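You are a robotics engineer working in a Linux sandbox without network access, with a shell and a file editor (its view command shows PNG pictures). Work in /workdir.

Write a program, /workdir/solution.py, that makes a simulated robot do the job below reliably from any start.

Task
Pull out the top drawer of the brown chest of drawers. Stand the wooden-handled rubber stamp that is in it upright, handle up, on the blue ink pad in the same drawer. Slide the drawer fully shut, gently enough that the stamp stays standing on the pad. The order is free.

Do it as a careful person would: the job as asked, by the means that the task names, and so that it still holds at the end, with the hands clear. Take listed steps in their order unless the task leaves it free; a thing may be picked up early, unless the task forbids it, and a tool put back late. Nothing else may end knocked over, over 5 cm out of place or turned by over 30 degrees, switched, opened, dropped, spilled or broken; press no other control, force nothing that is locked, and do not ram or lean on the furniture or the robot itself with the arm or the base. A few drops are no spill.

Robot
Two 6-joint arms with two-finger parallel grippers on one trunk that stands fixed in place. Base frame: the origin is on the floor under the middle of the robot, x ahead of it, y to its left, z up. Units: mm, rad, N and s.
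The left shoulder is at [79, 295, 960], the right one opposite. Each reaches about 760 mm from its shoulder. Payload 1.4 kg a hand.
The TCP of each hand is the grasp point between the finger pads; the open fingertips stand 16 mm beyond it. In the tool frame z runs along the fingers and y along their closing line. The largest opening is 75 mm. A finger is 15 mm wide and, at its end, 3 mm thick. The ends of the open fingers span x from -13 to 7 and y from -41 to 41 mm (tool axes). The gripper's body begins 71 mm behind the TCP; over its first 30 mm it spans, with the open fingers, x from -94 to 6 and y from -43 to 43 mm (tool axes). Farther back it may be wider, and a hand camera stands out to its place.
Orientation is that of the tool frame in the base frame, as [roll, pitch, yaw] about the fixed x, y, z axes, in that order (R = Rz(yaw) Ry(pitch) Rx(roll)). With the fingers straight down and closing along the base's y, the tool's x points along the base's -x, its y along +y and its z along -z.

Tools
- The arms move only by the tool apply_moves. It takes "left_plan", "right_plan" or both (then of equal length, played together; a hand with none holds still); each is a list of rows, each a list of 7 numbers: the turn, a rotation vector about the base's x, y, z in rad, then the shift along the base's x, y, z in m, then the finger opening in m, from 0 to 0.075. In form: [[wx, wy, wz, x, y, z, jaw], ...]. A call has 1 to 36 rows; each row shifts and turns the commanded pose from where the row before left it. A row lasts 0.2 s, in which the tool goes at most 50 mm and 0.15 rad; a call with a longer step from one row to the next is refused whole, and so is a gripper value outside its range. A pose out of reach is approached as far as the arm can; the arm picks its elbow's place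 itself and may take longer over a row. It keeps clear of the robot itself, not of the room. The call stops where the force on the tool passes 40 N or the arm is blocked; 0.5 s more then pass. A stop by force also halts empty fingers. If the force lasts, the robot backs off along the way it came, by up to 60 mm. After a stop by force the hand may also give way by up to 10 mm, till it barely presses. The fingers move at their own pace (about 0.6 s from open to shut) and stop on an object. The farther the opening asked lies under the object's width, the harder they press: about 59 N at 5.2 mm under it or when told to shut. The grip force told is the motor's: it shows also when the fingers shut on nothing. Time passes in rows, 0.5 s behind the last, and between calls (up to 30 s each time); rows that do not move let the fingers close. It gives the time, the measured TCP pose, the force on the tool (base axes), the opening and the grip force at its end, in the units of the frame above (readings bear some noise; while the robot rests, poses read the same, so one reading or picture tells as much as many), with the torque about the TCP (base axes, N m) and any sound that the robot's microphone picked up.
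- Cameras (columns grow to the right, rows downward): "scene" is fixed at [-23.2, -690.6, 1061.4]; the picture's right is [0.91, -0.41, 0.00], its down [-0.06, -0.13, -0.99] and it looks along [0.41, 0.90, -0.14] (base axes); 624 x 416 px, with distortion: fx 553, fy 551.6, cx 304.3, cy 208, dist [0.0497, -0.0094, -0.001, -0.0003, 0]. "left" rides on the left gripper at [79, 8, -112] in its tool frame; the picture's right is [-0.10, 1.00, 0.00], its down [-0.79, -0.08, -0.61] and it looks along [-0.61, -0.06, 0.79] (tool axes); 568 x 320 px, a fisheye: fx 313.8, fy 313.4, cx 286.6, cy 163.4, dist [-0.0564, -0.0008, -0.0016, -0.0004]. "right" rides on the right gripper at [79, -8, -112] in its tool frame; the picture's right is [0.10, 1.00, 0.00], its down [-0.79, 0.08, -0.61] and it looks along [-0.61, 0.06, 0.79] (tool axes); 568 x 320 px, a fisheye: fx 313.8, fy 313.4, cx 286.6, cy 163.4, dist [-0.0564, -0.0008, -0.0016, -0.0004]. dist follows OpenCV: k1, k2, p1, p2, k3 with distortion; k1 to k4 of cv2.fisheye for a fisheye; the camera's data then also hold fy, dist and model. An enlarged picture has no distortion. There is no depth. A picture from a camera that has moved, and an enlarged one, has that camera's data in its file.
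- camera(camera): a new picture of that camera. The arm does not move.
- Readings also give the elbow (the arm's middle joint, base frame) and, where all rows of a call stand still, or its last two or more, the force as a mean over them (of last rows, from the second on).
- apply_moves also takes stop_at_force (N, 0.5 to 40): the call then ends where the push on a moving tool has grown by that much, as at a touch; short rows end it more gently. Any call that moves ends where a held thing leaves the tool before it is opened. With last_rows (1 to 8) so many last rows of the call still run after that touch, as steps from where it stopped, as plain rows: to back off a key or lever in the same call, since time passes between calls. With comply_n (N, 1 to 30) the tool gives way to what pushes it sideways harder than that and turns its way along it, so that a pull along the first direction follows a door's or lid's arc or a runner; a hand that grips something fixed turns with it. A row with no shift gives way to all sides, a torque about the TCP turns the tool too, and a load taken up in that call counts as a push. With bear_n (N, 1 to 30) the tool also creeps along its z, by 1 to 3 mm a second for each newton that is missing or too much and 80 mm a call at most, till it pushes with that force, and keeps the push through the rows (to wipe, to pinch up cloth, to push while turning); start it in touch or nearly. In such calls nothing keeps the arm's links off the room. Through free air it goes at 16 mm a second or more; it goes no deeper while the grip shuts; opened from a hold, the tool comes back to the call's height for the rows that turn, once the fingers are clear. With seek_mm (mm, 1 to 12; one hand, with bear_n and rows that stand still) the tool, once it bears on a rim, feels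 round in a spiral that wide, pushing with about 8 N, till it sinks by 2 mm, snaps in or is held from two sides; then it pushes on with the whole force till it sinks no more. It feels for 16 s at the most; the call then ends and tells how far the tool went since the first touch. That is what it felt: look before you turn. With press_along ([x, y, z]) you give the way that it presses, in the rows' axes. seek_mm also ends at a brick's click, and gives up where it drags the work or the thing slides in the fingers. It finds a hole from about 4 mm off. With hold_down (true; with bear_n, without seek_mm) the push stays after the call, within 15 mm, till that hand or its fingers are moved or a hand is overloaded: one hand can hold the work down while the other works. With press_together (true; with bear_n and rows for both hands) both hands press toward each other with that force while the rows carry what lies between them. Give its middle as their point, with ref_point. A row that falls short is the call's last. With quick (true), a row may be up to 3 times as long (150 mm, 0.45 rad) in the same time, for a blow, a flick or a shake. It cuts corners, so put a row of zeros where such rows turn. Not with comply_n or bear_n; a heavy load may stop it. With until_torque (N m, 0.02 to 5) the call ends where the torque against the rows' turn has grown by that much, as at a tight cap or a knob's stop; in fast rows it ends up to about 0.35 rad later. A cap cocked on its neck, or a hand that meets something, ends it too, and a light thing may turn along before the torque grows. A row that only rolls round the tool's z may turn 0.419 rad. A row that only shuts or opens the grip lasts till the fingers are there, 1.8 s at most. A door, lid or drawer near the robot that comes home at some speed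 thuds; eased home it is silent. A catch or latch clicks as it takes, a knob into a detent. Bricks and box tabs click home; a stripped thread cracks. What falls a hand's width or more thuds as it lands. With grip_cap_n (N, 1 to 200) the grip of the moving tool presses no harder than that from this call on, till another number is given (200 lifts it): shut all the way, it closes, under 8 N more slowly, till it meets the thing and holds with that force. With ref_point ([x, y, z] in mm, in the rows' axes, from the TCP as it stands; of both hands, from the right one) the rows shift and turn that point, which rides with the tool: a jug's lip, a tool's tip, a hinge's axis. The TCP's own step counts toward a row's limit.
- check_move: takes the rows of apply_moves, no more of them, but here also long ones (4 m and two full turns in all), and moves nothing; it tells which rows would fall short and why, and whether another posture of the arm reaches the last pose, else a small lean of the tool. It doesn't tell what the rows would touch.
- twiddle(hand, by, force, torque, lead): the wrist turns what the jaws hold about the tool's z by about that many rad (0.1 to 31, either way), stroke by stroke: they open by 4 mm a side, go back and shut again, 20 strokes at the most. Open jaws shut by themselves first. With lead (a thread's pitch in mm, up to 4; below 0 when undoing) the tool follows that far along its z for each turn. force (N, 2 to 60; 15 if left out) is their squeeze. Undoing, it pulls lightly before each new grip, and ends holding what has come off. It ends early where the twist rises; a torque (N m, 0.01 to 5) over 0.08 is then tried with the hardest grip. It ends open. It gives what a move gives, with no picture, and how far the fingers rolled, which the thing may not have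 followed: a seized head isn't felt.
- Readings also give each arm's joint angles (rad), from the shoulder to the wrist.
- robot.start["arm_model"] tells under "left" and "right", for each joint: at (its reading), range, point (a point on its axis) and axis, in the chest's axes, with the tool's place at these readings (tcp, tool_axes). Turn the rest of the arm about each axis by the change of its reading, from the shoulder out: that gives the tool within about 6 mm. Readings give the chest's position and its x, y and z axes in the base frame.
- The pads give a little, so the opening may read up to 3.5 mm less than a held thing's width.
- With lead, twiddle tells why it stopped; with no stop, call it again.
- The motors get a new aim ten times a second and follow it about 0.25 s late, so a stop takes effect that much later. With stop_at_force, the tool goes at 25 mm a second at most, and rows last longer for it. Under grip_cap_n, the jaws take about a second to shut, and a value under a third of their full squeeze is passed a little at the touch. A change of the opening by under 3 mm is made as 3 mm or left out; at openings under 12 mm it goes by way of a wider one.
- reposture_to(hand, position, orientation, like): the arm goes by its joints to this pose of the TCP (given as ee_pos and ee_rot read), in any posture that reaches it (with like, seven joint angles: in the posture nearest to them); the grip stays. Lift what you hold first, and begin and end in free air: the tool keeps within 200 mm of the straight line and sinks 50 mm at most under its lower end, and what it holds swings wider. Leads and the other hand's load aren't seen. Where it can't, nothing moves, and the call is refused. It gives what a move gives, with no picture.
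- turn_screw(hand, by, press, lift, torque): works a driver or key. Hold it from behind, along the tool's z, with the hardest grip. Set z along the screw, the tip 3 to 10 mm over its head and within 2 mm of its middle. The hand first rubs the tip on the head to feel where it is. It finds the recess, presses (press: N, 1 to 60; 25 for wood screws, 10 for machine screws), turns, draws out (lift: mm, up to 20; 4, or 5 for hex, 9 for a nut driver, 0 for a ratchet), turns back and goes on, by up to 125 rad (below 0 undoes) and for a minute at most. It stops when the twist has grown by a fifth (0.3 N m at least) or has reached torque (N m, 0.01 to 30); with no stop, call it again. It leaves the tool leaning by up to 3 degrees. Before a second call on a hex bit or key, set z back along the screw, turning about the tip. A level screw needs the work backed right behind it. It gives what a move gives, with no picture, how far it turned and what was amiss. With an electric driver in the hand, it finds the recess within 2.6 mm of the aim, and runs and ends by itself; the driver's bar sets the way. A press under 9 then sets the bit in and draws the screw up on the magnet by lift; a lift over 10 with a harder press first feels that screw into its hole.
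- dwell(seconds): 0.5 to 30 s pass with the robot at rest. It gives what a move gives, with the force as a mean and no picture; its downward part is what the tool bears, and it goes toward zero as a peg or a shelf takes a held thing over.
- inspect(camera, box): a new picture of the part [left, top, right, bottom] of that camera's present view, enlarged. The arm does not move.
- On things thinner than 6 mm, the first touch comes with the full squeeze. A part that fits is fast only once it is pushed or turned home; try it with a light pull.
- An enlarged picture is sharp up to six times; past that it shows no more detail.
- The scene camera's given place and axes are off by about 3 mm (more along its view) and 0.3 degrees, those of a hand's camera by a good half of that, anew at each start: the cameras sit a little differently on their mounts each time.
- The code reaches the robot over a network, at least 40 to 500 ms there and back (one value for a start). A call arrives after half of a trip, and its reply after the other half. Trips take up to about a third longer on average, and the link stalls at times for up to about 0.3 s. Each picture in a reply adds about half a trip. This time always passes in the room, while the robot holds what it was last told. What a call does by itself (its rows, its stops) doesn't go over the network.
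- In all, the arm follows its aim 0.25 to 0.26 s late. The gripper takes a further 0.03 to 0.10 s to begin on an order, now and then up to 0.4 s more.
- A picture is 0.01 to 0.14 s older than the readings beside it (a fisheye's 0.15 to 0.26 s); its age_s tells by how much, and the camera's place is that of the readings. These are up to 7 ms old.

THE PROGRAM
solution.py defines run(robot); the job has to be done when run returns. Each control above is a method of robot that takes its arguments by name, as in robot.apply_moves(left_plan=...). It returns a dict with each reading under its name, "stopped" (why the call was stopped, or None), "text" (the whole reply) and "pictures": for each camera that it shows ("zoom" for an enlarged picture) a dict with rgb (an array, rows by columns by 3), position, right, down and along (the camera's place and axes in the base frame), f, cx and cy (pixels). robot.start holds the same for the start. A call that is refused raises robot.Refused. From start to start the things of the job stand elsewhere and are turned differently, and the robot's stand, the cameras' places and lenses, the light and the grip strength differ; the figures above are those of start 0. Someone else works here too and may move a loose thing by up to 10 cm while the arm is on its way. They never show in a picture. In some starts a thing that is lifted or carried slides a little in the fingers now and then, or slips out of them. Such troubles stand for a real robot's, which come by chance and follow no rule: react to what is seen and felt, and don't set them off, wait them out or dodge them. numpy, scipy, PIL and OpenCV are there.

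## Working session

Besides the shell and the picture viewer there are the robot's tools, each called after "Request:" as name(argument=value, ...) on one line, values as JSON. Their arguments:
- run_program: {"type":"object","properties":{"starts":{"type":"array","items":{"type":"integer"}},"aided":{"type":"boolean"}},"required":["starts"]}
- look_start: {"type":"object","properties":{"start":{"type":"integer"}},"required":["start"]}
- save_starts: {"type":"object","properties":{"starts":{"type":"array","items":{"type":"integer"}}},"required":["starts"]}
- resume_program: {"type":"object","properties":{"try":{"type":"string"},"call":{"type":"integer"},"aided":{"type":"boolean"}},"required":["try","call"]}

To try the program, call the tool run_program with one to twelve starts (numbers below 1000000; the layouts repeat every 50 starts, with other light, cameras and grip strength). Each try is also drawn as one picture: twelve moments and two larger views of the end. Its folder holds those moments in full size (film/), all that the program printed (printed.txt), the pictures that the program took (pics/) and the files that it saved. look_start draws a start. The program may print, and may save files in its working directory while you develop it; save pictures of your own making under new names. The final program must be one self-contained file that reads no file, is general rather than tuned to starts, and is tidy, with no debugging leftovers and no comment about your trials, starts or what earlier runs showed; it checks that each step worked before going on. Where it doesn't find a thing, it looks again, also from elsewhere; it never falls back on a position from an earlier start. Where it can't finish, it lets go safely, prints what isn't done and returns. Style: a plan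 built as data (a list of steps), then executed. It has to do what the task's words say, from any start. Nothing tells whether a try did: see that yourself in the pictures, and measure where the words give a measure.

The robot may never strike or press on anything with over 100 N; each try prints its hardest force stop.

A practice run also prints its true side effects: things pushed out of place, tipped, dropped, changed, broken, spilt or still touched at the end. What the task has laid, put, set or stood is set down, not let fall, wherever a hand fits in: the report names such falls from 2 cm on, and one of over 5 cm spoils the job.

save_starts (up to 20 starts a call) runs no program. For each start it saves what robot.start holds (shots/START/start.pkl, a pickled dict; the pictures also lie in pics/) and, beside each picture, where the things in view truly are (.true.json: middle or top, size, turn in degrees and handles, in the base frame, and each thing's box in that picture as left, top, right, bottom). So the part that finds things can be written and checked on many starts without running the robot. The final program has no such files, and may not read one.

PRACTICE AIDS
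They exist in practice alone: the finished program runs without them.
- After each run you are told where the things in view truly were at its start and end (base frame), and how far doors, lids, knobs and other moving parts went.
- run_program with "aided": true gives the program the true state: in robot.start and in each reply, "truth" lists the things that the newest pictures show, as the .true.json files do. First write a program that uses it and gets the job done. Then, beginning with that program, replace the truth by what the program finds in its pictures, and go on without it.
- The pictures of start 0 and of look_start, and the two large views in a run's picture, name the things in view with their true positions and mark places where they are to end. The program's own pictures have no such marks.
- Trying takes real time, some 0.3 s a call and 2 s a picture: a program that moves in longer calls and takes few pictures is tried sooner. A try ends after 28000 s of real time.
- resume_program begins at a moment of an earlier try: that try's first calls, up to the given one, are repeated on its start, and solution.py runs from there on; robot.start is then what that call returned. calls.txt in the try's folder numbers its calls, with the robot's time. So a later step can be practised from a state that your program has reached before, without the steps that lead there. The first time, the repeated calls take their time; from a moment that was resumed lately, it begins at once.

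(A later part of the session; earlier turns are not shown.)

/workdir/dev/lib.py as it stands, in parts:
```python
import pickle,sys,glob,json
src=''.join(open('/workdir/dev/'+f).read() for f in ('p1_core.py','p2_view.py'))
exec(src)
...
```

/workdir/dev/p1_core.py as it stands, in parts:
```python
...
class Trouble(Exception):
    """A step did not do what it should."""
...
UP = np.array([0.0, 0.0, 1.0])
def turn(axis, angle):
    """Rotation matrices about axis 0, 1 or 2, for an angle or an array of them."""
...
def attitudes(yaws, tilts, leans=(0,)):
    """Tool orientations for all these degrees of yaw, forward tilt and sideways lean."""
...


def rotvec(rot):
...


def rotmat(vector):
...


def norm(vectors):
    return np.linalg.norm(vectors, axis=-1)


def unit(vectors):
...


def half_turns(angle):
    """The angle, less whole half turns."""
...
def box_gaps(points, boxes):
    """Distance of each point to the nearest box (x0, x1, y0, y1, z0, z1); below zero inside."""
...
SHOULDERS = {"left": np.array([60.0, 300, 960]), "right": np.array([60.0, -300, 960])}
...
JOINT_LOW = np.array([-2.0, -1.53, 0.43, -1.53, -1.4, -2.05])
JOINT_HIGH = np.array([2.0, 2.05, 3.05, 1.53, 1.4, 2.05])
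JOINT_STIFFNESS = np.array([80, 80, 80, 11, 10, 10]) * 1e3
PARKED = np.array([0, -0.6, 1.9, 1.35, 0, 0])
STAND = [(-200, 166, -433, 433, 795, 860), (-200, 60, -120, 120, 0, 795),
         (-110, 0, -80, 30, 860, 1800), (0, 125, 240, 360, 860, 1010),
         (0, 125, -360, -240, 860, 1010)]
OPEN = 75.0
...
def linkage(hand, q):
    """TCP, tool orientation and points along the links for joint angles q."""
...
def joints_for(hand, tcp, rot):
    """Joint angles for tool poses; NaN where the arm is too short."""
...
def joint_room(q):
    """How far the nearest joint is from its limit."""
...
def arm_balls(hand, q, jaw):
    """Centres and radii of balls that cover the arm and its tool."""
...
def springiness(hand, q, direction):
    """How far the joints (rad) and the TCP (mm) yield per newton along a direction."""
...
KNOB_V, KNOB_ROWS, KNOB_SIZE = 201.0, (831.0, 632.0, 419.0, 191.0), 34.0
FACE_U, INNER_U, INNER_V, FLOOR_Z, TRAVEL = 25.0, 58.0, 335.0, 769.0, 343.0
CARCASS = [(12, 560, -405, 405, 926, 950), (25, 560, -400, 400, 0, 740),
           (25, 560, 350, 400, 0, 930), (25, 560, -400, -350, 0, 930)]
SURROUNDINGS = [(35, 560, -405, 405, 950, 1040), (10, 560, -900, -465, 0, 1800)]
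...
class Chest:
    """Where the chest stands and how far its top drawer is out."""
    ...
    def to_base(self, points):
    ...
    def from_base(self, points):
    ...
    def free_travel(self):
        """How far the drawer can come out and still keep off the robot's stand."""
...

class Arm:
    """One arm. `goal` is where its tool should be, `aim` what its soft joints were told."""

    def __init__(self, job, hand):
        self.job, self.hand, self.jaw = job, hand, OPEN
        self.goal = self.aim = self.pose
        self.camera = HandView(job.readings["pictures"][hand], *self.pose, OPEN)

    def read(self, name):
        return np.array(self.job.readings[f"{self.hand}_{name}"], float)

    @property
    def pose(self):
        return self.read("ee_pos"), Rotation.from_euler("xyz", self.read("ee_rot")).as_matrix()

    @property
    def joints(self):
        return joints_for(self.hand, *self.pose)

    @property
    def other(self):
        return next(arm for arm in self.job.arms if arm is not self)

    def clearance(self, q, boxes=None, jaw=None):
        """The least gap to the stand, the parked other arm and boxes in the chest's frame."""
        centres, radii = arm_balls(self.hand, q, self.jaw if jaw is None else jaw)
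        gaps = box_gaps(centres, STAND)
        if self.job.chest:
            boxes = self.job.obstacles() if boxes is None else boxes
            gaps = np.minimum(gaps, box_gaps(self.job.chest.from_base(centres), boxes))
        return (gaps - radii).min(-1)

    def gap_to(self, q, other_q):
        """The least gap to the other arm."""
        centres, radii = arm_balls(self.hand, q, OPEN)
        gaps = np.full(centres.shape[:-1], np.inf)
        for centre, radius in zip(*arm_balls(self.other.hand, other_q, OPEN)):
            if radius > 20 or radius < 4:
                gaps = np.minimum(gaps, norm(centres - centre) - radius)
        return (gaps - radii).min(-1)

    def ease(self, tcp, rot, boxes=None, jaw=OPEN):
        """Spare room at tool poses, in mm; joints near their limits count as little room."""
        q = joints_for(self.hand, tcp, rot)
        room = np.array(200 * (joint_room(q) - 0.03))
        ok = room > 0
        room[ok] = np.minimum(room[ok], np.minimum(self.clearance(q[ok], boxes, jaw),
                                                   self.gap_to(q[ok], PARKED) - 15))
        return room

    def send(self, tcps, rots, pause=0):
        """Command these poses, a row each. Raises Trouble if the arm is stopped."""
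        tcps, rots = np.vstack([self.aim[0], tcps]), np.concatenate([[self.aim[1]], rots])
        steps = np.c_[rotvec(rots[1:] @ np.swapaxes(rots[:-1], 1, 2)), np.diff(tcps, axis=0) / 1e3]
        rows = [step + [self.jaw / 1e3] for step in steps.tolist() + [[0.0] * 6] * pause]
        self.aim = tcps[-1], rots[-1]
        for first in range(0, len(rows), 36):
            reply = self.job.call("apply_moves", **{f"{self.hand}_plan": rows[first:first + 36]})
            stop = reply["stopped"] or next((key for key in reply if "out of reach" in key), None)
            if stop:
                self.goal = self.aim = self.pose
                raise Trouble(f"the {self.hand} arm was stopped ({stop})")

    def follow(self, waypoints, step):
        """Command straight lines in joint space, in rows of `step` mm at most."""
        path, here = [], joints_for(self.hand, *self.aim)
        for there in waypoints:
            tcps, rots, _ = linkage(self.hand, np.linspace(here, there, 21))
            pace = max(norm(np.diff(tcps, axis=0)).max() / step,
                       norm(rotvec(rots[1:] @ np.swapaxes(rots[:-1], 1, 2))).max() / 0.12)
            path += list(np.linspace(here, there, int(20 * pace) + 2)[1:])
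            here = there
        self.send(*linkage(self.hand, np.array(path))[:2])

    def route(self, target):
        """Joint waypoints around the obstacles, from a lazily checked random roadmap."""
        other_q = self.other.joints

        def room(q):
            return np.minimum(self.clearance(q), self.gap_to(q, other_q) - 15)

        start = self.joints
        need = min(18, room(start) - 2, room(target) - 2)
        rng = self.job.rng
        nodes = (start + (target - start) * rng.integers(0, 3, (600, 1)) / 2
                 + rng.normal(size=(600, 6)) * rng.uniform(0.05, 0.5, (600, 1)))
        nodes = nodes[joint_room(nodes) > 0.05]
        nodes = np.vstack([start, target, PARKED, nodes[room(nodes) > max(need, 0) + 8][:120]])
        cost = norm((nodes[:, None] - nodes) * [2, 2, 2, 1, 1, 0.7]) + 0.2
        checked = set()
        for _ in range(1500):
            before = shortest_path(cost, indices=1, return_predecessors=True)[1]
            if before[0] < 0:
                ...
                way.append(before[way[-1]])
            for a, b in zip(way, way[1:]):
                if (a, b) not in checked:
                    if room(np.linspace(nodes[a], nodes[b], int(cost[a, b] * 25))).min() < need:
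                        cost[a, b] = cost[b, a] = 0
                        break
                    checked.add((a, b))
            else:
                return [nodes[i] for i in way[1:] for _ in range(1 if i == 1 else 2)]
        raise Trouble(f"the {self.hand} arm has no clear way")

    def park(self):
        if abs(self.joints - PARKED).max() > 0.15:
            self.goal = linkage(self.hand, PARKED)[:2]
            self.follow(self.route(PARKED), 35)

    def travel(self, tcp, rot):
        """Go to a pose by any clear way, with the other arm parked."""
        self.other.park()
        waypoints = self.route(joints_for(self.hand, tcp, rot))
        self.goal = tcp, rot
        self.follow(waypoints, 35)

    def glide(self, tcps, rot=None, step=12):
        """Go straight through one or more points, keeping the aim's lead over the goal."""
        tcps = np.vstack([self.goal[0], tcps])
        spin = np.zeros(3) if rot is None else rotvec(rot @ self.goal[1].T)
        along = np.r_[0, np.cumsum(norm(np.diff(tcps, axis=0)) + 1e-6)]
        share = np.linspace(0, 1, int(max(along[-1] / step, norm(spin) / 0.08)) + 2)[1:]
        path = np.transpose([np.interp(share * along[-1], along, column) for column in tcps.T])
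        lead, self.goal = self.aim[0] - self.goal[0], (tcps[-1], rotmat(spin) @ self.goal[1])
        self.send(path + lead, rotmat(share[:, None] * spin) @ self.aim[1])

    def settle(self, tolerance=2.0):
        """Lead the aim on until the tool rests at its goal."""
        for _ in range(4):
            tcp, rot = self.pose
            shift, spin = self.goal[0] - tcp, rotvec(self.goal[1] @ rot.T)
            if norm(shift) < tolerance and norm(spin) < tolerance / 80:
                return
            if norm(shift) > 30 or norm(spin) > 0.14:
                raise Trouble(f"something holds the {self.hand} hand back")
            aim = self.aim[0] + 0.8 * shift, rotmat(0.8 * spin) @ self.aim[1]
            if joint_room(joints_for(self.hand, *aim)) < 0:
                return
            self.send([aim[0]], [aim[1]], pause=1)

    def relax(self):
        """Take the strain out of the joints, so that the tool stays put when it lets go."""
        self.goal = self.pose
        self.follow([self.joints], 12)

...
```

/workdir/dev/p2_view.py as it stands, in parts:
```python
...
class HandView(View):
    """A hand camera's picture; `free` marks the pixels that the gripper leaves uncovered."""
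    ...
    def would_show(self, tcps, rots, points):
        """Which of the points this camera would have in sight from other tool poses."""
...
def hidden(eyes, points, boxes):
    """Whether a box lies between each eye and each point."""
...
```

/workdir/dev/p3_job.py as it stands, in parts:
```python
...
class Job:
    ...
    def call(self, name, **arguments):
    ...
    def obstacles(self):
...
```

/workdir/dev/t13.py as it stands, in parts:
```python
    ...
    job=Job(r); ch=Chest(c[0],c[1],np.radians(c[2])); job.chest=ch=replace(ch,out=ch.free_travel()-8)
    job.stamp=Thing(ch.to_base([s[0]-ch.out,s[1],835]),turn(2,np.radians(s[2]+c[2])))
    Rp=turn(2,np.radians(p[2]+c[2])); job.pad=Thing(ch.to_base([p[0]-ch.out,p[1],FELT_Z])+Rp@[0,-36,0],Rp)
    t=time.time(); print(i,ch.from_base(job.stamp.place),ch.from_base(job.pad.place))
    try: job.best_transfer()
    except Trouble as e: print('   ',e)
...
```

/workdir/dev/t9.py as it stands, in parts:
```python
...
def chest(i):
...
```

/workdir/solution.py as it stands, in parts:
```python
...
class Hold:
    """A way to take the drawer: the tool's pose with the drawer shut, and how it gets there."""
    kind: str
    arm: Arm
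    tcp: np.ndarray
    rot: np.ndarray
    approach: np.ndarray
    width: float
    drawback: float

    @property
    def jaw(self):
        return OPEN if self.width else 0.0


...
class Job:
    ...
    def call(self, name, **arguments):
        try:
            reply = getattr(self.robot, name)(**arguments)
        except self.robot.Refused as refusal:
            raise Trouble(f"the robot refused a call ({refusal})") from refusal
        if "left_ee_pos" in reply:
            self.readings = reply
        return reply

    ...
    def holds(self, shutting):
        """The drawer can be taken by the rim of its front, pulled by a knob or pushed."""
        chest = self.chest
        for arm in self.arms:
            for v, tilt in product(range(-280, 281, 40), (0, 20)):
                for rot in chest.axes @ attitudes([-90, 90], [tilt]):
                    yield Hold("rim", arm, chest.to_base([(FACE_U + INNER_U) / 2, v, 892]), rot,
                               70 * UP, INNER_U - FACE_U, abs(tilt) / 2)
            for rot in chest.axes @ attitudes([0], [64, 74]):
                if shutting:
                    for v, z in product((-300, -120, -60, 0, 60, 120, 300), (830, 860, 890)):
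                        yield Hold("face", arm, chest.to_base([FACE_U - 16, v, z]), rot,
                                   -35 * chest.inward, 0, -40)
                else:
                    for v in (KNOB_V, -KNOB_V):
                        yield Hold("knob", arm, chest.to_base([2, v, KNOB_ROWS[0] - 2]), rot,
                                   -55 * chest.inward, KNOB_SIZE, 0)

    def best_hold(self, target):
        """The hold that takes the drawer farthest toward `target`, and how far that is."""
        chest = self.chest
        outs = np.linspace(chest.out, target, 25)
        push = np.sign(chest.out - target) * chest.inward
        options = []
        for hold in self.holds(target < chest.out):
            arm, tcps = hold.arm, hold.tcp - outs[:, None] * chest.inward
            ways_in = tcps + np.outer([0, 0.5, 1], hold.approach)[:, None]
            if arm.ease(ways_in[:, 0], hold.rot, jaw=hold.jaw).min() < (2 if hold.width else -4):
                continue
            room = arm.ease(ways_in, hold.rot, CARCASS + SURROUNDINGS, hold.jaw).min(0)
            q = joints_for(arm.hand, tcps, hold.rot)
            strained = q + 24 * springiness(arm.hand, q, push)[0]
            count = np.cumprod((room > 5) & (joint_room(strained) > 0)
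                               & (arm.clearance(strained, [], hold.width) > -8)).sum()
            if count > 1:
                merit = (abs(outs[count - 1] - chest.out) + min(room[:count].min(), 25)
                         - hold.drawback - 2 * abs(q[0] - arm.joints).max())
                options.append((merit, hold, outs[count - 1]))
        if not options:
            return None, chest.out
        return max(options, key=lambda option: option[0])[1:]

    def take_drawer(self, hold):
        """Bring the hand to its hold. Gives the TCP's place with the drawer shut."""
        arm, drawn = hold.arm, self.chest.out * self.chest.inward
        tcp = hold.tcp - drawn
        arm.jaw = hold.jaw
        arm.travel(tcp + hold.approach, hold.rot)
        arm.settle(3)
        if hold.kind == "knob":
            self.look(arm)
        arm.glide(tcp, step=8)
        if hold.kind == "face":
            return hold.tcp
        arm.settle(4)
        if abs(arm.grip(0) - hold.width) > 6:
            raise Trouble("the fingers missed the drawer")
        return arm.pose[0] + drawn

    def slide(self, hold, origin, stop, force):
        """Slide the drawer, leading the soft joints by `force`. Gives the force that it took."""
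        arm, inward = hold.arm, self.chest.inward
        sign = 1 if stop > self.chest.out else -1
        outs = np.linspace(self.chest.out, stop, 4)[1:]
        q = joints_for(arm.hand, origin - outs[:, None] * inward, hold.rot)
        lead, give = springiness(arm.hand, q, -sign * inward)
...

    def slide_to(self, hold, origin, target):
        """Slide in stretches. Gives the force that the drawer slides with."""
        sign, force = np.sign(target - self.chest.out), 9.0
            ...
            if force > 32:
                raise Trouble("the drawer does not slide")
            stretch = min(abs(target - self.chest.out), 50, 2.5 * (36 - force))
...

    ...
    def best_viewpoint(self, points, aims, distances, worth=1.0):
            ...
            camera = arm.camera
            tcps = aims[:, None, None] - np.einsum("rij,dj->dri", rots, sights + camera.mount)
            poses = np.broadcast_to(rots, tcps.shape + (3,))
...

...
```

```bash
cd /workdir/dev && cp p1_core.py old_p1.py && cp p3_job.py old_p3.py && python - <<'E'
s=open('p1_core.py').read()
s=s.replace('''JOINT_STIFFNESS = np.array([80, 80, 80, 11, 10, 10]) * 1e3
''','''JOINT_STIFFNESS = np.array([80, 80, 80, 11, 10, 10]) * 1e3
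JOINT_LAG = np.array([3.2, 9, 7, 5, 6.5, 4.5]) / 1e3
''')
s=s.replace('''def norm(vectors):''','''def spins(rots):
    """The rotation vectors that lead from each orientation to the next."""
    return rotvec(rots[1:] @ np.swapaxes(rots[:-1], 1, 2))


def norm(vectors):''')
a=s.index('class Arm:'); 
s=s[:a]+'''class Arm:
    """One arm. `goal` holds the angles that its soft joints should have, `aim` what they were told."""

    def __init__(self, job, hand):
        self.job, self.hand, self.jaw = job, hand, OPEN
        self.goal = self.aim = self.joints
        self.camera = HandView(job.readings["pictures"][hand], *self.pose, OPEN)

    def read(self, name):
        return np.array(self.job.readings[f"{self.hand}_{name}"], float)

    @property
    def pose(self):
        return self.read("ee_pos"), Rotation.from_euler("xyz", self.read("ee_rot")).as_matrix()

    @property
    def joints(self):
        return joints_for(self.hand, *self.pose)

    @property
    def other(self):
        return next(arm for arm in self.job.arms if arm is not self)

    def clearance(self, q, boxes=None, jaw=None):
        """The least gap to the robot's stand and to boxes in the chest's frame."""
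        centres, radii = arm_balls(self.hand, q, self.jaw if jaw is None else jaw)
        gaps = box_gaps(centres, STAND)
        if self.job.chest:
            boxes = self.job.obstacles() if boxes is None else boxes
            gaps = np.minimum(gaps, box_gaps(self.job.chest.from_base(centres), boxes))
        return (gaps - radii).min(-1)

    def gap_to(self, q, other_q):
        """The least gap to the other arm."""
        centres, radii = arm_balls(self.hand, q, OPEN)
        gaps = np.full(centres.shape[:-1], np.inf)
        for centre, radius in zip(*arm_balls(self.other.hand, other_q, OPEN)):
            if radius > 20 or radius < 4:
                gaps = np.minimum(gaps, norm(centres - centre) - radius)
        return (gaps - radii).min(-1)

    def ease(self, tcp, rot, boxes=None, jaw=OPEN):
        """Spare room at tool poses, in mm; joints near their limits count as little room."""
        q = joints_for(self.hand, tcp, rot)
        room = np.array(200 * (joint_room(q) - 0.03))
        ok = room > 0
        room[ok] = np.minimum(room[ok], np.minimum(self.clearance(q[ok], boxes, jaw),
                                                   self.gap_to(q[ok], PARKED) - 15))
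        return room

    def spaced(self, corners, step, spin=0.14):
        """Joint angles on straight lines through the corners, `step` mm and `spin` apart at most."""
        path = [corners[0]]
        for here, there in zip(corners, corners[1:]):
            tcps, rots, _ = linkage(self.hand, np.linspace(here, there, 21))
            pace = max(norm(np.diff(tcps, axis=0)).max() / step, norm(spins(rots)).max() / spin)
            path += list(np.linspace(here, there, int(20 * pace) + 2)[1:])
        return np.array(path)

    def command(self, aims, step=48, pause=0):
        """Take the aim through these joint angles. Raises Trouble if the arm is stopped."""
        aims = np.clip(aims, JOINT_LOW - 0.02, JOINT_HIGH + 0.02)
        if np.isnan(aims).any():
            raise Trouble(f"the {self.hand} arm does not reach that far")
        tcps, rots, _ = linkage(self.hand, self.spaced([self.aim, *aims], step))
        steps = np.c_[spins(rots), np.diff(tcps, axis=0) / 1e3].tolist() + [[0.0] * 6] * pause
        rows = [row + [self.jaw / 1e3] for row in steps]
        self.aim = aims[-1]
        for first in range(0, len(rows), 36):
            reply = self.job.call("apply_moves", **{f"{self.hand}_plan": rows[first:first + 36]})
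            stop = reply["stopped"] or next((key for key in reply if "out of reach" in key), None)
            if stop:
                self.goal = self.aim = self.joints
                raise Trouble(f"the {self.hand} arm was stopped ({stop})")

    def trace(self, path):
        """Take the joints along a path, with the aim ahead of each by its friction."""
        sense, aims = np.clip((self.aim - self.joints) / JOINT_LAG, -1, 1), []
        for before, q in zip(path, path[1:]):
            sense = np.clip(sense + (q - before) / 0.002, -1, 1)
            aims.append(q + sense * JOINT_LAG)
        self.goal = path[-1]
        self.command(aims, pause=1)

'''+s[s.index('    def route(self, target):'):s.index('    def park(self):')]+'''    def park(self):
        if abs(self.joints - PARKED).max() > 0.15:
            self.trace(self.spaced(self.route(PARKED), 32, 0.11))

    def travel(self, tcp, rot):
        """Go to a pose by any clear way, with the other arm parked."""
        self.other.park()
        self.trace(self.spaced(self.route(joints_for(self.hand, tcp, rot)), 32, 0.11))

    def glide(self, tcps, rot=None, step=12):
        """Go straight through one or more points, turning evenly to `rot` on the way."""
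        start, start_rot = self.pose
        tcps = np.vstack([start, tcps])
        spin = rotvec((linkage(self.hand, self.goal)[1] if rot is None else rot) @ start_rot.T)
        along = np.r_[0, np.cumsum(norm(np.diff(tcps, axis=0)) + 1e-6)]
        share = np.linspace(0, 1, int(max(along[-1] / step, norm(spin) / 0.08)) + 2)
        path = np.transpose([np.interp(share * along[-1], along, column) for column in tcps.T])
        self.trace(joints_for(self.hand, path, rotmat(share[:, None] * spin) @ start_rot))

    def settle(self, tolerance=2.0):
        """Lead the joints on until the tool rests at its goal."""
        for _ in range(3):
            miss, lead = self.goal - self.joints, self.aim - self.joints
            distance = norm(linkage(self.hand, self.goal)[0] - self.pose[0])
            if distance < tolerance:
                return
            if distance > 25 or abs(lead).max() > 0.12:
                raise Trouble(f"something holds the {self.hand} hand back")
            lead = np.sign(miss) * np.maximum(JOINT_LAG, np.sign(miss) * lead)
            self.command([np.where(abs(miss) > 0.0015, self.goal + lead, self.aim)], pause=1)

    def relax(self):
        """Take the strain out of the joints, so that the tool stays put when it lets go."""
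        self.command([self.joints], step=12)
        self.goal = self.joints

    def grip(self, jaw):
        """Move the fingers; gives the opening that they end at."""
        self.jaw = jaw
        self.command([self.aim], pause=1)
        return float(self.read("grip_width"))
'''
s=s.replace("return [nodes[i] for i in way[1:] for _ in range(1 if i == 1 else 2)]","return [nodes[i] for i in way for _ in range(1 if i < 2 else 2)]")
open('p1_core.py','w').write(s)
E
grep -n "way for" p1_core.py
```

```text
326:                return [nodes[i] for i in way for _ in range(1 if i < 2 else 2)]
```

```bash
cd /workdir/dev && cat > p3_job.py <<'E'
# ---------------------------------------------------------------- the job

CARRY_Z = FLOOR_Z + HEAD_Z + 30
GRASP_JAW, BACK_OFF = 66.0, 55.0
HEAD_IN_TOOL = np.array([-3.0, 0, 0])


@dataclass(frozen=True)
class Hold:
    """A way to take the drawer: the tool's pose with the drawer shut, and how it gets there."""
    kind: str
    arm: Arm
    tcp: np.ndarray
    rot: np.ndarray
    approach: np.ndarray
    width: float
    drawback: float

    @property
    def jaw(self):
        return OPEN if self.width else 0.0


@dataclass(frozen=True)
class Move:
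    """A way to move the stamp: its pose in the tool frame, where it goes, and the joints' path."""
    arm: Arm
    grasp: Pose
    goal: Pose
    onto_pad: bool
    path: np.ndarray


def tool_for(stamp, grasp):
    """The TCP and orientation of a tool that holds the stamp so; either may be many poses."""
    rot = stamp.rot @ np.swapaxes(grasp.rot, -1, -2)
    return stamp.place - rot @ grasp.place, rot


class Job:
    def __init__(self, robot):
        self.robot, self.readings = robot, robot.start
        self.rng = np.random.default_rng(0)
        self.chest = self.stamp = self.pad = self.held = None
        self.clutter, self.clicked = [], False
        self.arms = [Arm(self, hand) for hand in SHOULDERS]

    def call(self, name, **arguments):
        try:
            reply = getattr(self.robot, name)(**arguments)
        except self.robot.Refused as refusal:
            raise Trouble(f"the robot refused a call ({refusal})") from refusal
        if "left_ee_pos" in reply:
            self.readings = reply
        self.clicked |= "click" in str(reply.get("heard"))
        return reply

    def obstacles(self, with_stamp=True):
        boxes = self.chest.obstacles() + self.clutter
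        if with_stamp and self.stamp and not self.held:
            u, v, z = self.chest.from_base(self.stamp.place)
            boxes.append((u - 16, u + 16, v - 16, v + 16, FLOOR_Z, z + 13))
        return boxes

    # ------------------------------------------------------------ the drawer

    def holds(self, shutting):
        """The drawer can be taken by the rim of its front, pulled by a knob or pushed."""
        chest = self.chest
        for arm in self.arms:
            for v, tilt in product(range(-280, 281, 40), (0, 20)):
                for rot in chest.axes @ attitudes([-90, 90], [tilt]):
                    yield Hold("rim", arm, chest.to_base([(FACE_U + INNER_U) / 2, v, 892]), rot,
                               70 * UP, INNER_U - FACE_U, abs(tilt) / 2)
            for rot in chest.axes @ attitudes([0], [64, 74]):
                if shutting:
                    for v, z in product((-300, -120, -60, 0, 60, 120, 300), (830, 860, 890)):
                        yield Hold("face", arm, chest.to_base([FACE_U - 16, v, z]), rot,
                                   -35 * chest.inward, 0, -40)
                else:
                    for v in (KNOB_V, -KNOB_V):
                        yield Hold("knob", arm, chest.to_base([2, v, KNOB_ROWS[0] - 2]), rot,
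                                   -55 * chest.inward, KNOB_SIZE, 0)

    def best_hold(self, target):
        """The hold that takes the drawer farthest toward `target`, and how far that is."""
        chest = self.chest
        outs = np.linspace(chest.out, target, 25)
        push = np.sign(chest.out - target) * chest.inward
        options = []
        for hold in self.holds(target < chest.out):
            arm, tcps = hold.arm, hold.tcp - outs[:, None] * chest.inward
            ways_in = tcps + np.outer([0, 0.5, 1], hold.approach)[:, None]
            if arm.ease(ways_in[:, 0], hold.rot, jaw=hold.jaw).min() < (2 if hold.width else -4):
                continue
            room = arm.ease(ways_in, hold.rot, CARCASS + SURROUNDINGS, hold.jaw).min(0)
            q = joints_for(arm.hand, tcps, hold.rot)
            strained = q + 24 * springiness(arm.hand, q, push)[0]
            count = np.cumprod((room > 5) & (joint_room(strained) > 0)
                               & (arm.clearance(strained, [], hold.width) > -8)).sum()
            if count > 1:
                merit = (abs(outs[count - 1] - chest.out) + min(room[:count].min(), 25)
                         - hold.drawback - 2 * abs(q[0] - arm.joints).max())
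                options.append((merit, hold, outs[count - 1]))
        if not options:
            return None, chest.out
        return max(options, key=lambda option: option[0])[1:]

    def take_drawer(self, hold):
        """Bring the hand to its hold. Gives the TCP's place with the drawer shut."""
        arm, drawn = hold.arm, self.chest.out * self.chest.inward
        tcp = hold.tcp - drawn
        arm.jaw = hold.jaw
        arm.travel(tcp + hold.approach, hold.rot)
        arm.settle(3)
        if hold.kind == "knob":
            self.look(arm)
        arm.glide(tcp, step=8)
        if hold.kind == "face":
            return hold.tcp
        arm.settle(4)
        if abs(arm.grip(0) - hold.width) > 6:
            raise Trouble("the fingers missed the drawer")
        return arm.pose[0] + drawn

    def slide(self, hold, origin, stop, force):
        """Slide the drawer, leading the soft joints by `force`. Gives the force that it took."""
        arm, inward = hold.arm, self.chest.inward
        sign = 1 if stop > self.chest.out else -1
        outs = np.linspace(self.chest.out, stop, 4)[1:]
        q = joints_for(arm.hand, origin - outs[:, None] * inward, hold.rot)
        lead, give = springiness(arm.hand, q, -sign * inward)
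        try:
            arm.command(q + force * lead, step=8)
        finally:
            self.chest = replace(self.chest, out=(origin - arm.pose[0]) @ inward)
        return force + sign * (stop - self.chest.out) / give[-1]

    def slide_to(self, hold, origin, target):
        """Slide in stretches. Gives the force that the drawer slides with."""
        sign, force = np.sign(target - self.chest.out), 9.0
        while sign * (target - self.chest.out) > 6:
            if force > 32:
                raise Trouble("the drawer does not slide")
            stretch = min(abs(target - self.chest.out), 50, 2.5 * (36 - force))
            force = self.slide(hold, origin, self.chest.out + sign * stretch, force)
        return force

    def press_home(self, hold, origin, force):
        """Push harder by small steps until the catch has taken and the drawer no longer follows."""
        self.clicked = False
        while force < 36 and self.chest.out > -30:
            before = self.chest.out
            force = self.slide(hold, origin, before, force + 2)
            push = -hold.arm.read("force") @ self.chest.inward
            if self.clicked and (push > 24 or before - self.chest.out < 2):
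                return
        raise Trouble("the drawer's catch did not take")

    def move_drawer(self, target):
        for _ in range(4):
            hold, reach = self.best_hold(target)
            if hold is None or abs(reach - self.chest.out) < 15:
                return
            print('hold', hold.kind, hold.arm.hand, self.chest.from_base(hold.tcp), hold.rot[:, 2], reach)
            arm = hold.arm
            origin = self.take_drawer(hold)
            self.stamp = self.pad = None
            self.clutter = []
            force = self.slide_to(hold, origin, max(reach, 14))
            if reach == 0:
                self.press_home(hold, origin, force)
            arm.relax()
            self.chest = replace(self.chest, out=(origin - arm.pose[0]) @ self.chest.inward if reach else 0)
            arm.grip(hold.jaw)
            arm.glide(arm.pose[0] + hold.approach, hold.rot, step=20)

    # ------------------------------------------------------------ looking

    def look(self, arm):
        reply = self.call("camera", camera=arm.hand)
        return HandView(reply["pictures"][arm.hand], *arm.pose, float(arm.read("grip_width")))

    def look_at(self, points, aims, distances, worth=1.0, steep=0.0):
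        """Take a picture from where the most points are in sight. Gives it and which they are."""
        chest, options = self.chest, []
        rots = attitudes(range(-135, 136, 15), (-35, -20, -5, 10, 25, 40))
        sights = np.array([-0.34, 0, 0.94]) * np.array(distances)[:, None]
        for arm in self.arms:
            camera = arm.camera
            tcps = aims[:, None, None] - np.einsum("rij,dj->dri", rots, sights + camera.mount)
            poses = np.broadcast_to(rots, tcps.shape + (3,))
            ok = arm.ease(tcps, poses) > 15
            tcps, poses = tcps[ok], poses[ok]
            eyes = tcps + poses @ camera.mount
            shown = camera.would_show(tcps, poses, points) & ~hidden(
                chest.from_base(eyes), chest.from_base(points), chest.obstacles())
            effort = abs(joints_for(arm.hand, tcps, poses) - arm.joints).max(-1)
            spans = eyes - points.mean(0)
            merit = ((shown * worth).mean(-1) * (1 - 0.08 * effort)
                     * (300 * abs(spans[:, 2]) / norm(spans) ** 2) ** steep)
            options += zip(merit, [arm] * len(merit), tcps, poses, shown)
        if not options:
            raise Trouble("no hand can look there")
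        _, arm, tcp, rot, shown = max(options, key=lambda option: option[0])
        arm.jaw = OPEN
        arm.travel(tcp, rot)
        return self.look(arm), shown

    def look_closely(self, place):
        ring = place + 75 * turn(2, np.arange(12) * np.pi / 6)[..., 0]
        points = np.vstack([ring, (ring + place) / 2])
        return self.look_at(points, points[::2], (220, 280, 340), steep=0.25)[0]

    def survey(self):
        """Find the stamp, the pad and what else lies in the open drawer."""
        chest, views = self.chest, []
        cells = chest.to_base([(u - chest.out, v, FLOOR_Z + 20) for v in range(-315, 316, 35)
                               for u in range(80, int(chest.out) + 110, 35)])
        worth = np.ones(len(cells))
        self.stamp = self.pad = None
        while not (self.stamp and self.pad and len(views) > 1):
            if len(views) == 7:
                raise Trouble(f"the {'pad' if self.stamp else 'stamp'} is nowhere in sight")
            view, shown = self.look_at(cells, cells[::7], (300, 380), worth)
            views.append(view)
            worth = worth * np.where(shown, 0.1, 1)
            self.stamp = self.stamp or find_stamp(view, chest)
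            self.pad = self.pad or find_pad(view, chest)
        self.clutter = find_clutter(views, chest, self.pad)
        self.pad = find_pad(self.look_closely(self.pad.place), chest)
        self.stamp = find_stamp(self.look_closely(self.stamp.place - 30 * self.stamp.rot[:, 2]), chest)

    # ------------------------------------------------------------ planning the stamp's moves

    def grasp_room(self, arm, stamp, grasp):
        """Spare room for taking or leaving the stamp with each of these grasps."""
        tcps, rots = tool_for(stamp, grasp)
        boxes = self.obstacles(with_stamp=False)
        room = arm.ease(tcps, rots, boxes, GRASP_JAW).clip(None, 30)
        for shift in ((CARRY_Z - stamp.place[2]) * UP, -BACK_OFF * rots[..., 2]):
            ok = room > 0
            room[ok] = np.minimum(room[ok], arm.ease((tcps + shift)[ok], rots[ok], boxes, GRASP_JAW))
        return room

    def pad_goals(self):
        """Poses of the stamp on the pad, each with its drawback."""
        return [(40 * abs(askew), Pose(self.pad.place + HEAD_Z * UP, turn(2, self.pad.yaw + askew + flip)))
                for askew, flip in product((0, -0.17, 0.17, -0.34, 0.34), (0, np.pi))]

    def floor_goals(self):
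        """Poses on the drawer's floor from which the stamp is easier to take to the pad."""
        chest, pad = self.chest, self.pad
        spots = chest.to_base([(u - chest.out, v, FLOOR_Z + HEAD_Z) for v in range(-250, 251, 50)
                               for u in range(115, int(chest.out), 40)])
        spots = spots[(box_gaps(chest.from_base(spots), self.clutter) > 55)
                      & (abs((spots - pad.place) @ pad.rot) > [105, 158, np.inf]).any(1)]
        onward = np.zeros(len(spots))
        for arm in self.arms:
            room = self.grasp_room(arm, Pose(pad.place + HEAD_Z * UP, pad.rot), GRASPS)
            grasps = replace(GRASPS, rot=GRASPS.rot[room > 0])
            for i, spot in enumerate(spots):
                both = np.minimum(room[room > 0], self.grasp_room(arm, Pose(spot, pad.rot), grasps))
                onward[i] = max(onward[i], both.max(initial=0))
        merit = onward - 0.02 * norm(spots - pad.place)
        return [(20 * abs(half_turns(askew)) - merit[i], Pose(spots[i], turn(2, pad.yaw + askew)))
                for i in np.argsort(-merit)[:8] if onward[i] > 0 for askew in np.arange(12) * np.pi / 6]

    def carry_path(self, arm, grasp, start, goal, need):
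        """The joints' path for a low carry that keeps the arm and the stamp clear, if there is one."""
        boxes = self.obstacles(with_stamp=False)
        ends = np.array([np.r_[start.place[:2], CARRY_Z], np.r_[goal.place[:2], CARRY_Z]])
        short = rotvec(goal.rot @ start.rot.T) + 1e-9
        for spin, detour in product((short, short - 2 * np.pi * unit(short)), (0, -50, 50, -100, 100)):
            count = int(max((norm(ends[1] - ends[0]) + 2 * abs(detour)) / 12, norm(spin) / 0.08)) + 2
            share = np.linspace(0, 1, count)[:, None]
            heads = ends[0] + share * (ends[1] - ends[0]) + np.sin(np.pi * share) * detour * self.chest.inward
            tcps, rots = tool_for(Pose(heads, rotmat(share * spin) @ start.rot), grasp)
            gaps = box_gaps(self.chest.from_base(heads - 35 * UP), [box for box in boxes if box[5] > FLOOR_Z])
            if (gaps.min() > min(45, gaps[0] - 1, gaps[-1] - 1)
                    and arm.ease(tcps, rots, boxes, HEAD_SIZE).min() > need):
                return joints_for(arm.hand, tcps, rots)
        return None

    def best_move(self):
        """The best move onto the pad, else to a better place on the floor."""
        stamp, takes = self.stamp, []
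        if self.held:
            grasp = self.held.grasp
            takes.append((self.held.arm, replace(grasp, rot=grasp.rot[None]), np.array([30.0])))
        else:
            for arm in self.arms:
                room = self.grasp_room(arm, stamp, GRASPS)
                takes.append((arm, replace(GRASPS, rot=GRASPS.rot[room > 0]), room[room > 0]))
        for goals in (self.pad_goals, self.floor_goals):
            options = []
            for (drawback, goal), (arm, grasps, room) in product(goals(), takes):
                both = np.minimum(room, self.grasp_room(arm, goal, grasps))
                effort = abs(joints_for(arm.hand, *tool_for(stamp, grasps)) - arm.joints).max(-1)
                slant = np.degrees(np.arccos(-grasps.rot[:, 2, 2]))
                merit = (both - drawback - 2 * effort - 0.15 * slant - 0.3 * (slant - 35).clip(0)
                         - 2 * norm(rotvec(goal.rot @ stamp.rot.T)))
                options += [(merit[i], both[i], arm, replace(grasps, rot=grasps.rot[i]), goal)
                            for i in np.flatnonzero(both > 0)]
            for merit, room, arm, grasp, goal in sorted(options, key=lambda option: -option[0])[:100]:
                path = self.carry_path(arm, grasp, stamp, goal, 0.7 * min(room, 15))
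                if path is not None:
                    print('move', arm.hand, 'pad' if goals == self.pad_goals else 'floor', 'merit', round(merit), 'room', round(room), 'z', tool_for(stamp, grasp)[1][:, 2], tool_for(goal, grasp)[1][:, 2], self.chest.from_base(goal.place), round(np.degrees(half_turns(goal.yaw - self.pad.yaw))))
                    return Move(arm, grasp, goal, goals == self.pad_goals, path)
        raise Trouble("no hand can take the stamp to the pad")

    # ------------------------------------------------------------ moving the stamp

    def take_stamp(self, move):
        arm = move.arm
        tcp, rot = tool_for(self.stamp, move.grasp)
        arm.jaw = GRASP_JAW
        arm.travel(tcp - BACK_OFF * rot[:, 2], rot)
        arm.settle(3)
        for leeway in (25, 12, 8, 8):
            expected, self.stamp = self.stamp, find_stamp(self.look(arm), self.chest)
            if not self.stamp or norm(self.stamp.place - expected.place) > leeway:
                raise Trouble("the stamp is not where it was")
            tcp = self.stamp.place - rot @ move.grasp.place
            if norm(tcp - arm.pose[0]) < 3:
                break
            arm.glide(tcp, rot, step=8)
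            arm.settle()
        if abs(arm.grip(0) - HEAD_SIZE) > 5:
            raise Trouble("the fingers missed the stamp's head")
        tcp, rot = arm.pose
        self.held = replace(move, grasp=Pose(move.grasp.place, rot.T @ self.stamp.rot))
        arm.glide(tcp + (CARRY_Z - self.stamp.place[2]) * UP, step=6)
        self.check_held(self.look(arm))

    def check_held(self, view):
        tcp, rot = self.held.arm.pose
        grasp = self.held.grasp
        self.stamp = find_held_stamp(view, Pose(tcp + rot @ grasp.place, rot @ grasp.rot))
        self.held = replace(self.held, grasp=Pose((self.stamp.place - tcp) @ rot, rot.T @ self.stamp.rot))

    def put_stamp(self):
        arm = self.held.arm
        for _ in range(3):
            move = self.best_move()
            arm.trace(np.vstack([arm.joints, move.path]))
            arm.settle()
            view = self.look(arm)
            self.check_held(view)
            expected, self.pad = self.pad, find_pad(view, self.chest) or self.pad
            if norm(self.pad.place - expected.place) < 4 or not move.onto_pad:
                break
        goal = Pose(self.pad.place + HEAD_Z * UP, move.goal.rot) if move.onto_pad else move.goal
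        tcp, rot = tool_for(goal, self.held.grasp)
        arm.glide(tcp + 8 * UP, rot, step=4)
        arm.settle()
        self.look(arm)
        for depth in (6, 12, 18):
            arm.glide(tcp - depth * UP, rot, step=3)
            if arm.pose[0][2] - (tcp[2] - depth) > 3:
                break
        self.look(arm)
        arm.relax()
        arm.grip(GRASP_JAW)
        self.held, self.stamp = None, goal
        arm.glide(arm.pose[0] - BACK_OFF * rot[:, 2], step=10)
        view = self.look(arm)
        self.stamp = find_stamp(view, self.chest)
        self.pad = find_pad(view, self.chest) or self.pad
        return move.onto_pad


E
cat > p2b_stub.py <<'E'
HEAD_Z, HEAD_SIZE = 66.0, 29.0
FELT_Z = FLOOR_Z + 13.5


@dataclass(frozen=True)
class Pose:
    """The middle of the stamp's head or of the pad's felt, and its axes; x runs along the long side."""
    place: np.ndarray
    rot: np.ndarray

    @property
    def yaw(self):
        return np.arctan2(self.rot[1, 0], self.rot[0, 0])


GRASPS = Pose(np.array([-3.0, 0, 0]), np.swapaxes(attitudes(range(0, 360, 10), range(-40, 61, 10)), 1, 2))

def truth_of(name):
    return next((t for t in LOG[-1][1]['truth'] if t['name'] == name), None)
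def find_stamp(view, chest):
    t = truth_of('size stamp')
    if t:
        if t['tilt'] > 3: print('TILT', t)
        return Pose(np.r_[t['centre'][:2], t['foot_top_z'][0] + HEAD_Z], turn(2, np.radians(t['yaw'])))
def find_pad(view, chest):
    t = truth_of('ink pad')
    if t:
        R = turn(2, np.radians(t['yaw'])); return Pose(np.r_[t['centre'][:2], FELT_Z] + R @ [0, -36, 0], R)
def find_held_stamp(view, guess):
    print('HELD', truth_of('size stamp'))
    return guess
def find_clutter(views, chest, pad):
    for e in LOG[::-1]:
        for t in e[1].get('truth', []):
            if t['name'] == 'tape measure':
                u, v, _ = chest.from_base(np.array(t['centre'])); return [(u - 38, u + 38, v - 38, v + 38, FLOOR_Z, 838)]
    return []
E
cat > dbg0.py <<'E'
import builtins, pickle, time, traceback
np.set_printoptions(precision=1, suppress=True, linewidth=170)
_out = open('out.txt', 'w')
def print(*a, **k):
    builtins.print(*a, file=_out, flush=True)
LOG = []
_call = Job.call
def call(self, name, **kw):
    r = _call(self, name, **kw)
    import inspect
    tag = '/'.join(f.function for f in inspect.stack()[1:5])
    LOG.append((tag, r, dict(hand=[h for h in SHOULDERS if h + '_plan' in kw], chest=self.chest and (self.chest.x, self.chest.y, self.chest.yaw, self.chest.out),
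        stamp=self.stamp and (self.stamp.place, self.stamp.rot), pad=self.pad and (self.pad.place, self.pad.rot), held=self.held and (self.held.grasp.place, self.held.grasp.rot))))
    if name == 'apply_moves':
        a = [a for a in self.arms if a.hand + '_plan' in kw][0]
        g = linkage(a.hand, a.goal)
        print(f"  {len(LOG)} t={r['clock']:.0f} {a.hand[0]} {tag[8:]} n={len(kw[a.hand + '_plan'])} at", a.pose[0], 'off', a.pose[0] - g[0], np.degrees(rotvec(a.pose[1] @ g[1].T)), 'F', a.read('force'), 'w', a.read('grip_width'), r['stopped'] or '', [(k, r[k]) for k in r if 'reach' in k or 'sound' in k or 'hear' in k] or '')
    else:
        print(f"  {len(LOG)} {name} {tag}", [(t['name'][:8], t.get('now', t['centre'])) for t in r.get('truth', []) if t['name'] in ('top chest drawer', 'size stamp', 'ink pad')])
    return r
Job.call = call
def true_chest(truth):
    H = np.array([t for t in truth if t['name'] == 'top chest drawer'][0]['handles']); v = H[0] - H[1]
    return Chest(*H.mean(0)[:2], np.arctan2(-v[0], v[1]))
E
cat > x5.py <<'E'
def run(robot):
    job = Job(robot)
    try:
        job.chest = true_chest(robot.start['truth'])
        job.move_drawer(job.chest.free_travel())
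        for k in range(4):
            try:
                if not (job.stamp and job.pad): job.survey()
                c = job.chest
                print('LAYOUT', c, c.from_base(job.stamp.place), np.degrees(job.stamp.yaw), c.from_base(job.pad.place), np.degrees(job.pad.yaw), job.clutter)
                job.take_stamp(job.best_move())
                if job.put_stamp(): break
            except Trouble as e:
                print('TROUBLE', e)
                if 'no hand' in str(e): break
                for a in job.arms:
                    if a.jaw < 70:
                        a.grip(GRASP_JAW); a.glide(a.pose[0] - 40 * a.pose[1][:, 2])
                job.held = job.stamp = None
        print('RESULT', (job.stamp.place - job.pad.place) @ job.pad.rot, np.degrees(half_turns(job.stamp.yaw - job.pad.yaw)))
    except Exception:
        print(traceback.format_exc())
    try:
        job.move_drawer(0)
        for a in job.arms: a.park()
    except Exception:
        print(traceback.format_exc())
    finally:
        pickle.dump(LOG, open('log.pkl', 'wb'))
E
cat p1_core.py p2_view.py p2b_stub.py p3_job.py dbg0.py x5.py > ../solution.py
sed -i 's/job.stamp=Thing/job.stamp=Pose/; s/job.pad=Thing/job.pad=Pose/; s/job.best_transfer()/job.best_move()/' t13.py && time python t13.py
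```

```text
0 [-223. -146.  835.] [-129.2   60.6  782.5]
move right pad merit 1 room 8 z [-0.1 -0.1 -1. ] [-0.   0.2 -1. ] [-129.2   60.6  848.5] 0
1 [-237.  137.  835.] [-44.  241.9 782.5]
move left floor merit 2 room 6 z [ 0.2 -0.  -1. ] [ 0.1 -0.2 -1. ] [-131.  100.  835.] 0
2 [-190.   10.  835.] [-154.9  146.2  782.5]
move left pad merit 19 room 23 z [ 0.  0. -1.] [ 0.  0. -1.] [-154.9  146.2  848.5] 0
3 [-75.  99. 835.] [-75.9 194.7 782.5]
move left pad merit 11 room 30 z [ 0.4 -0.6 -0.6] [ 0.4  0.7 -0.6] [-75.9 194.7 848.5] 0
4 [-151.   18.  835.] [ 14.9 222.9 782.5]
    no hand can take the stamp to the pad
5 [133. -80. 835.] [ 77.7 145.8 782.5]
    no hand can take the stamp to the pad
6 [-178. -183.  835.] [-186.9  132.9  782.5]
move right pad merit 22 room 27 z [-0.2 -0.  -1. ] [-0.1  0.1 -1. ] [-186.9  132.9  848.5] 0
7 [-219.  -55.  835.] [-159.8  156.7  782.5]
move left pad merit 9 room 13 z [-0.1 -0.1 -1. ] [-0.1 -0.1 -1. ] [-159.8  156.7  848.5] 0
8 [-160.   14.  835.] [-63.6 149.5 782.5]
move left pad merit 15 room 24 z [-0.1 -0.1 -1. ] [ 0.1  0.2 -1. ] [-63.6 149.5 848.5] 0
9 [-165.   68.  835.] [-145.5  283.4  782.5]
move left pad merit 23 room 30 z [ 0.  0. -1.] [ 0. -0. -1.] [-145.5  283.4  848.5] 0
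10 [-65. -91. 835.] [-207.8   65.8  782.5]
move right pad merit 4 room 11 z [-0.  0. -1.] [ 0.  0. -1.] [-207.8   65.8  848.5] 0
11 [-158.   57.  835.] [-133.7  162.   782.5]
move left pad merit 25 room 30 z [ 0.  -0.2 -1. ] [ 0.2 -0.1 -1. ] [-133.7  162.   848.5] 0
12 [-205.   80.  835.] [-174.4  176.   782.5]
move left pad merit 18 room 23 z [-0.1 -0.1 -1. ] [-0.1 -0.2 -1. ] [-174.4  176.   848.5] 0
13 [-120.  -39.  835.] [-38.2 180.7 782.5]
move left pad merit -1 room 16 z [ 0.1 -0.8 -0.6] [ 0.7  0.2 -0.6] [-38.2 180.7 848.5] 0
14 [ -93. -170.  835.] [-106.2   94.4  782.5]
move right pad merit 22 room 27 z [ 0.3 -0.  -0.9] [ 0.3  0.1 -0.9] [-106.2   94.4  848.5] 0
16 [-213.   82.  835.] [-128.   201.3  782.5]
move left pad merit 19 room 29 z [-0.3 -0.1 -0.9] [ 0.1  0.3 -0.9] [-128.   201.3  848.5] 0
18 [ 48. -83. 835.] [109.6  76.7 782.5]
    no hand can take the stamp to the pad
0.20190954208374023
real	0m5.092s
user	0m5.018s
sys	0m0.127s
```

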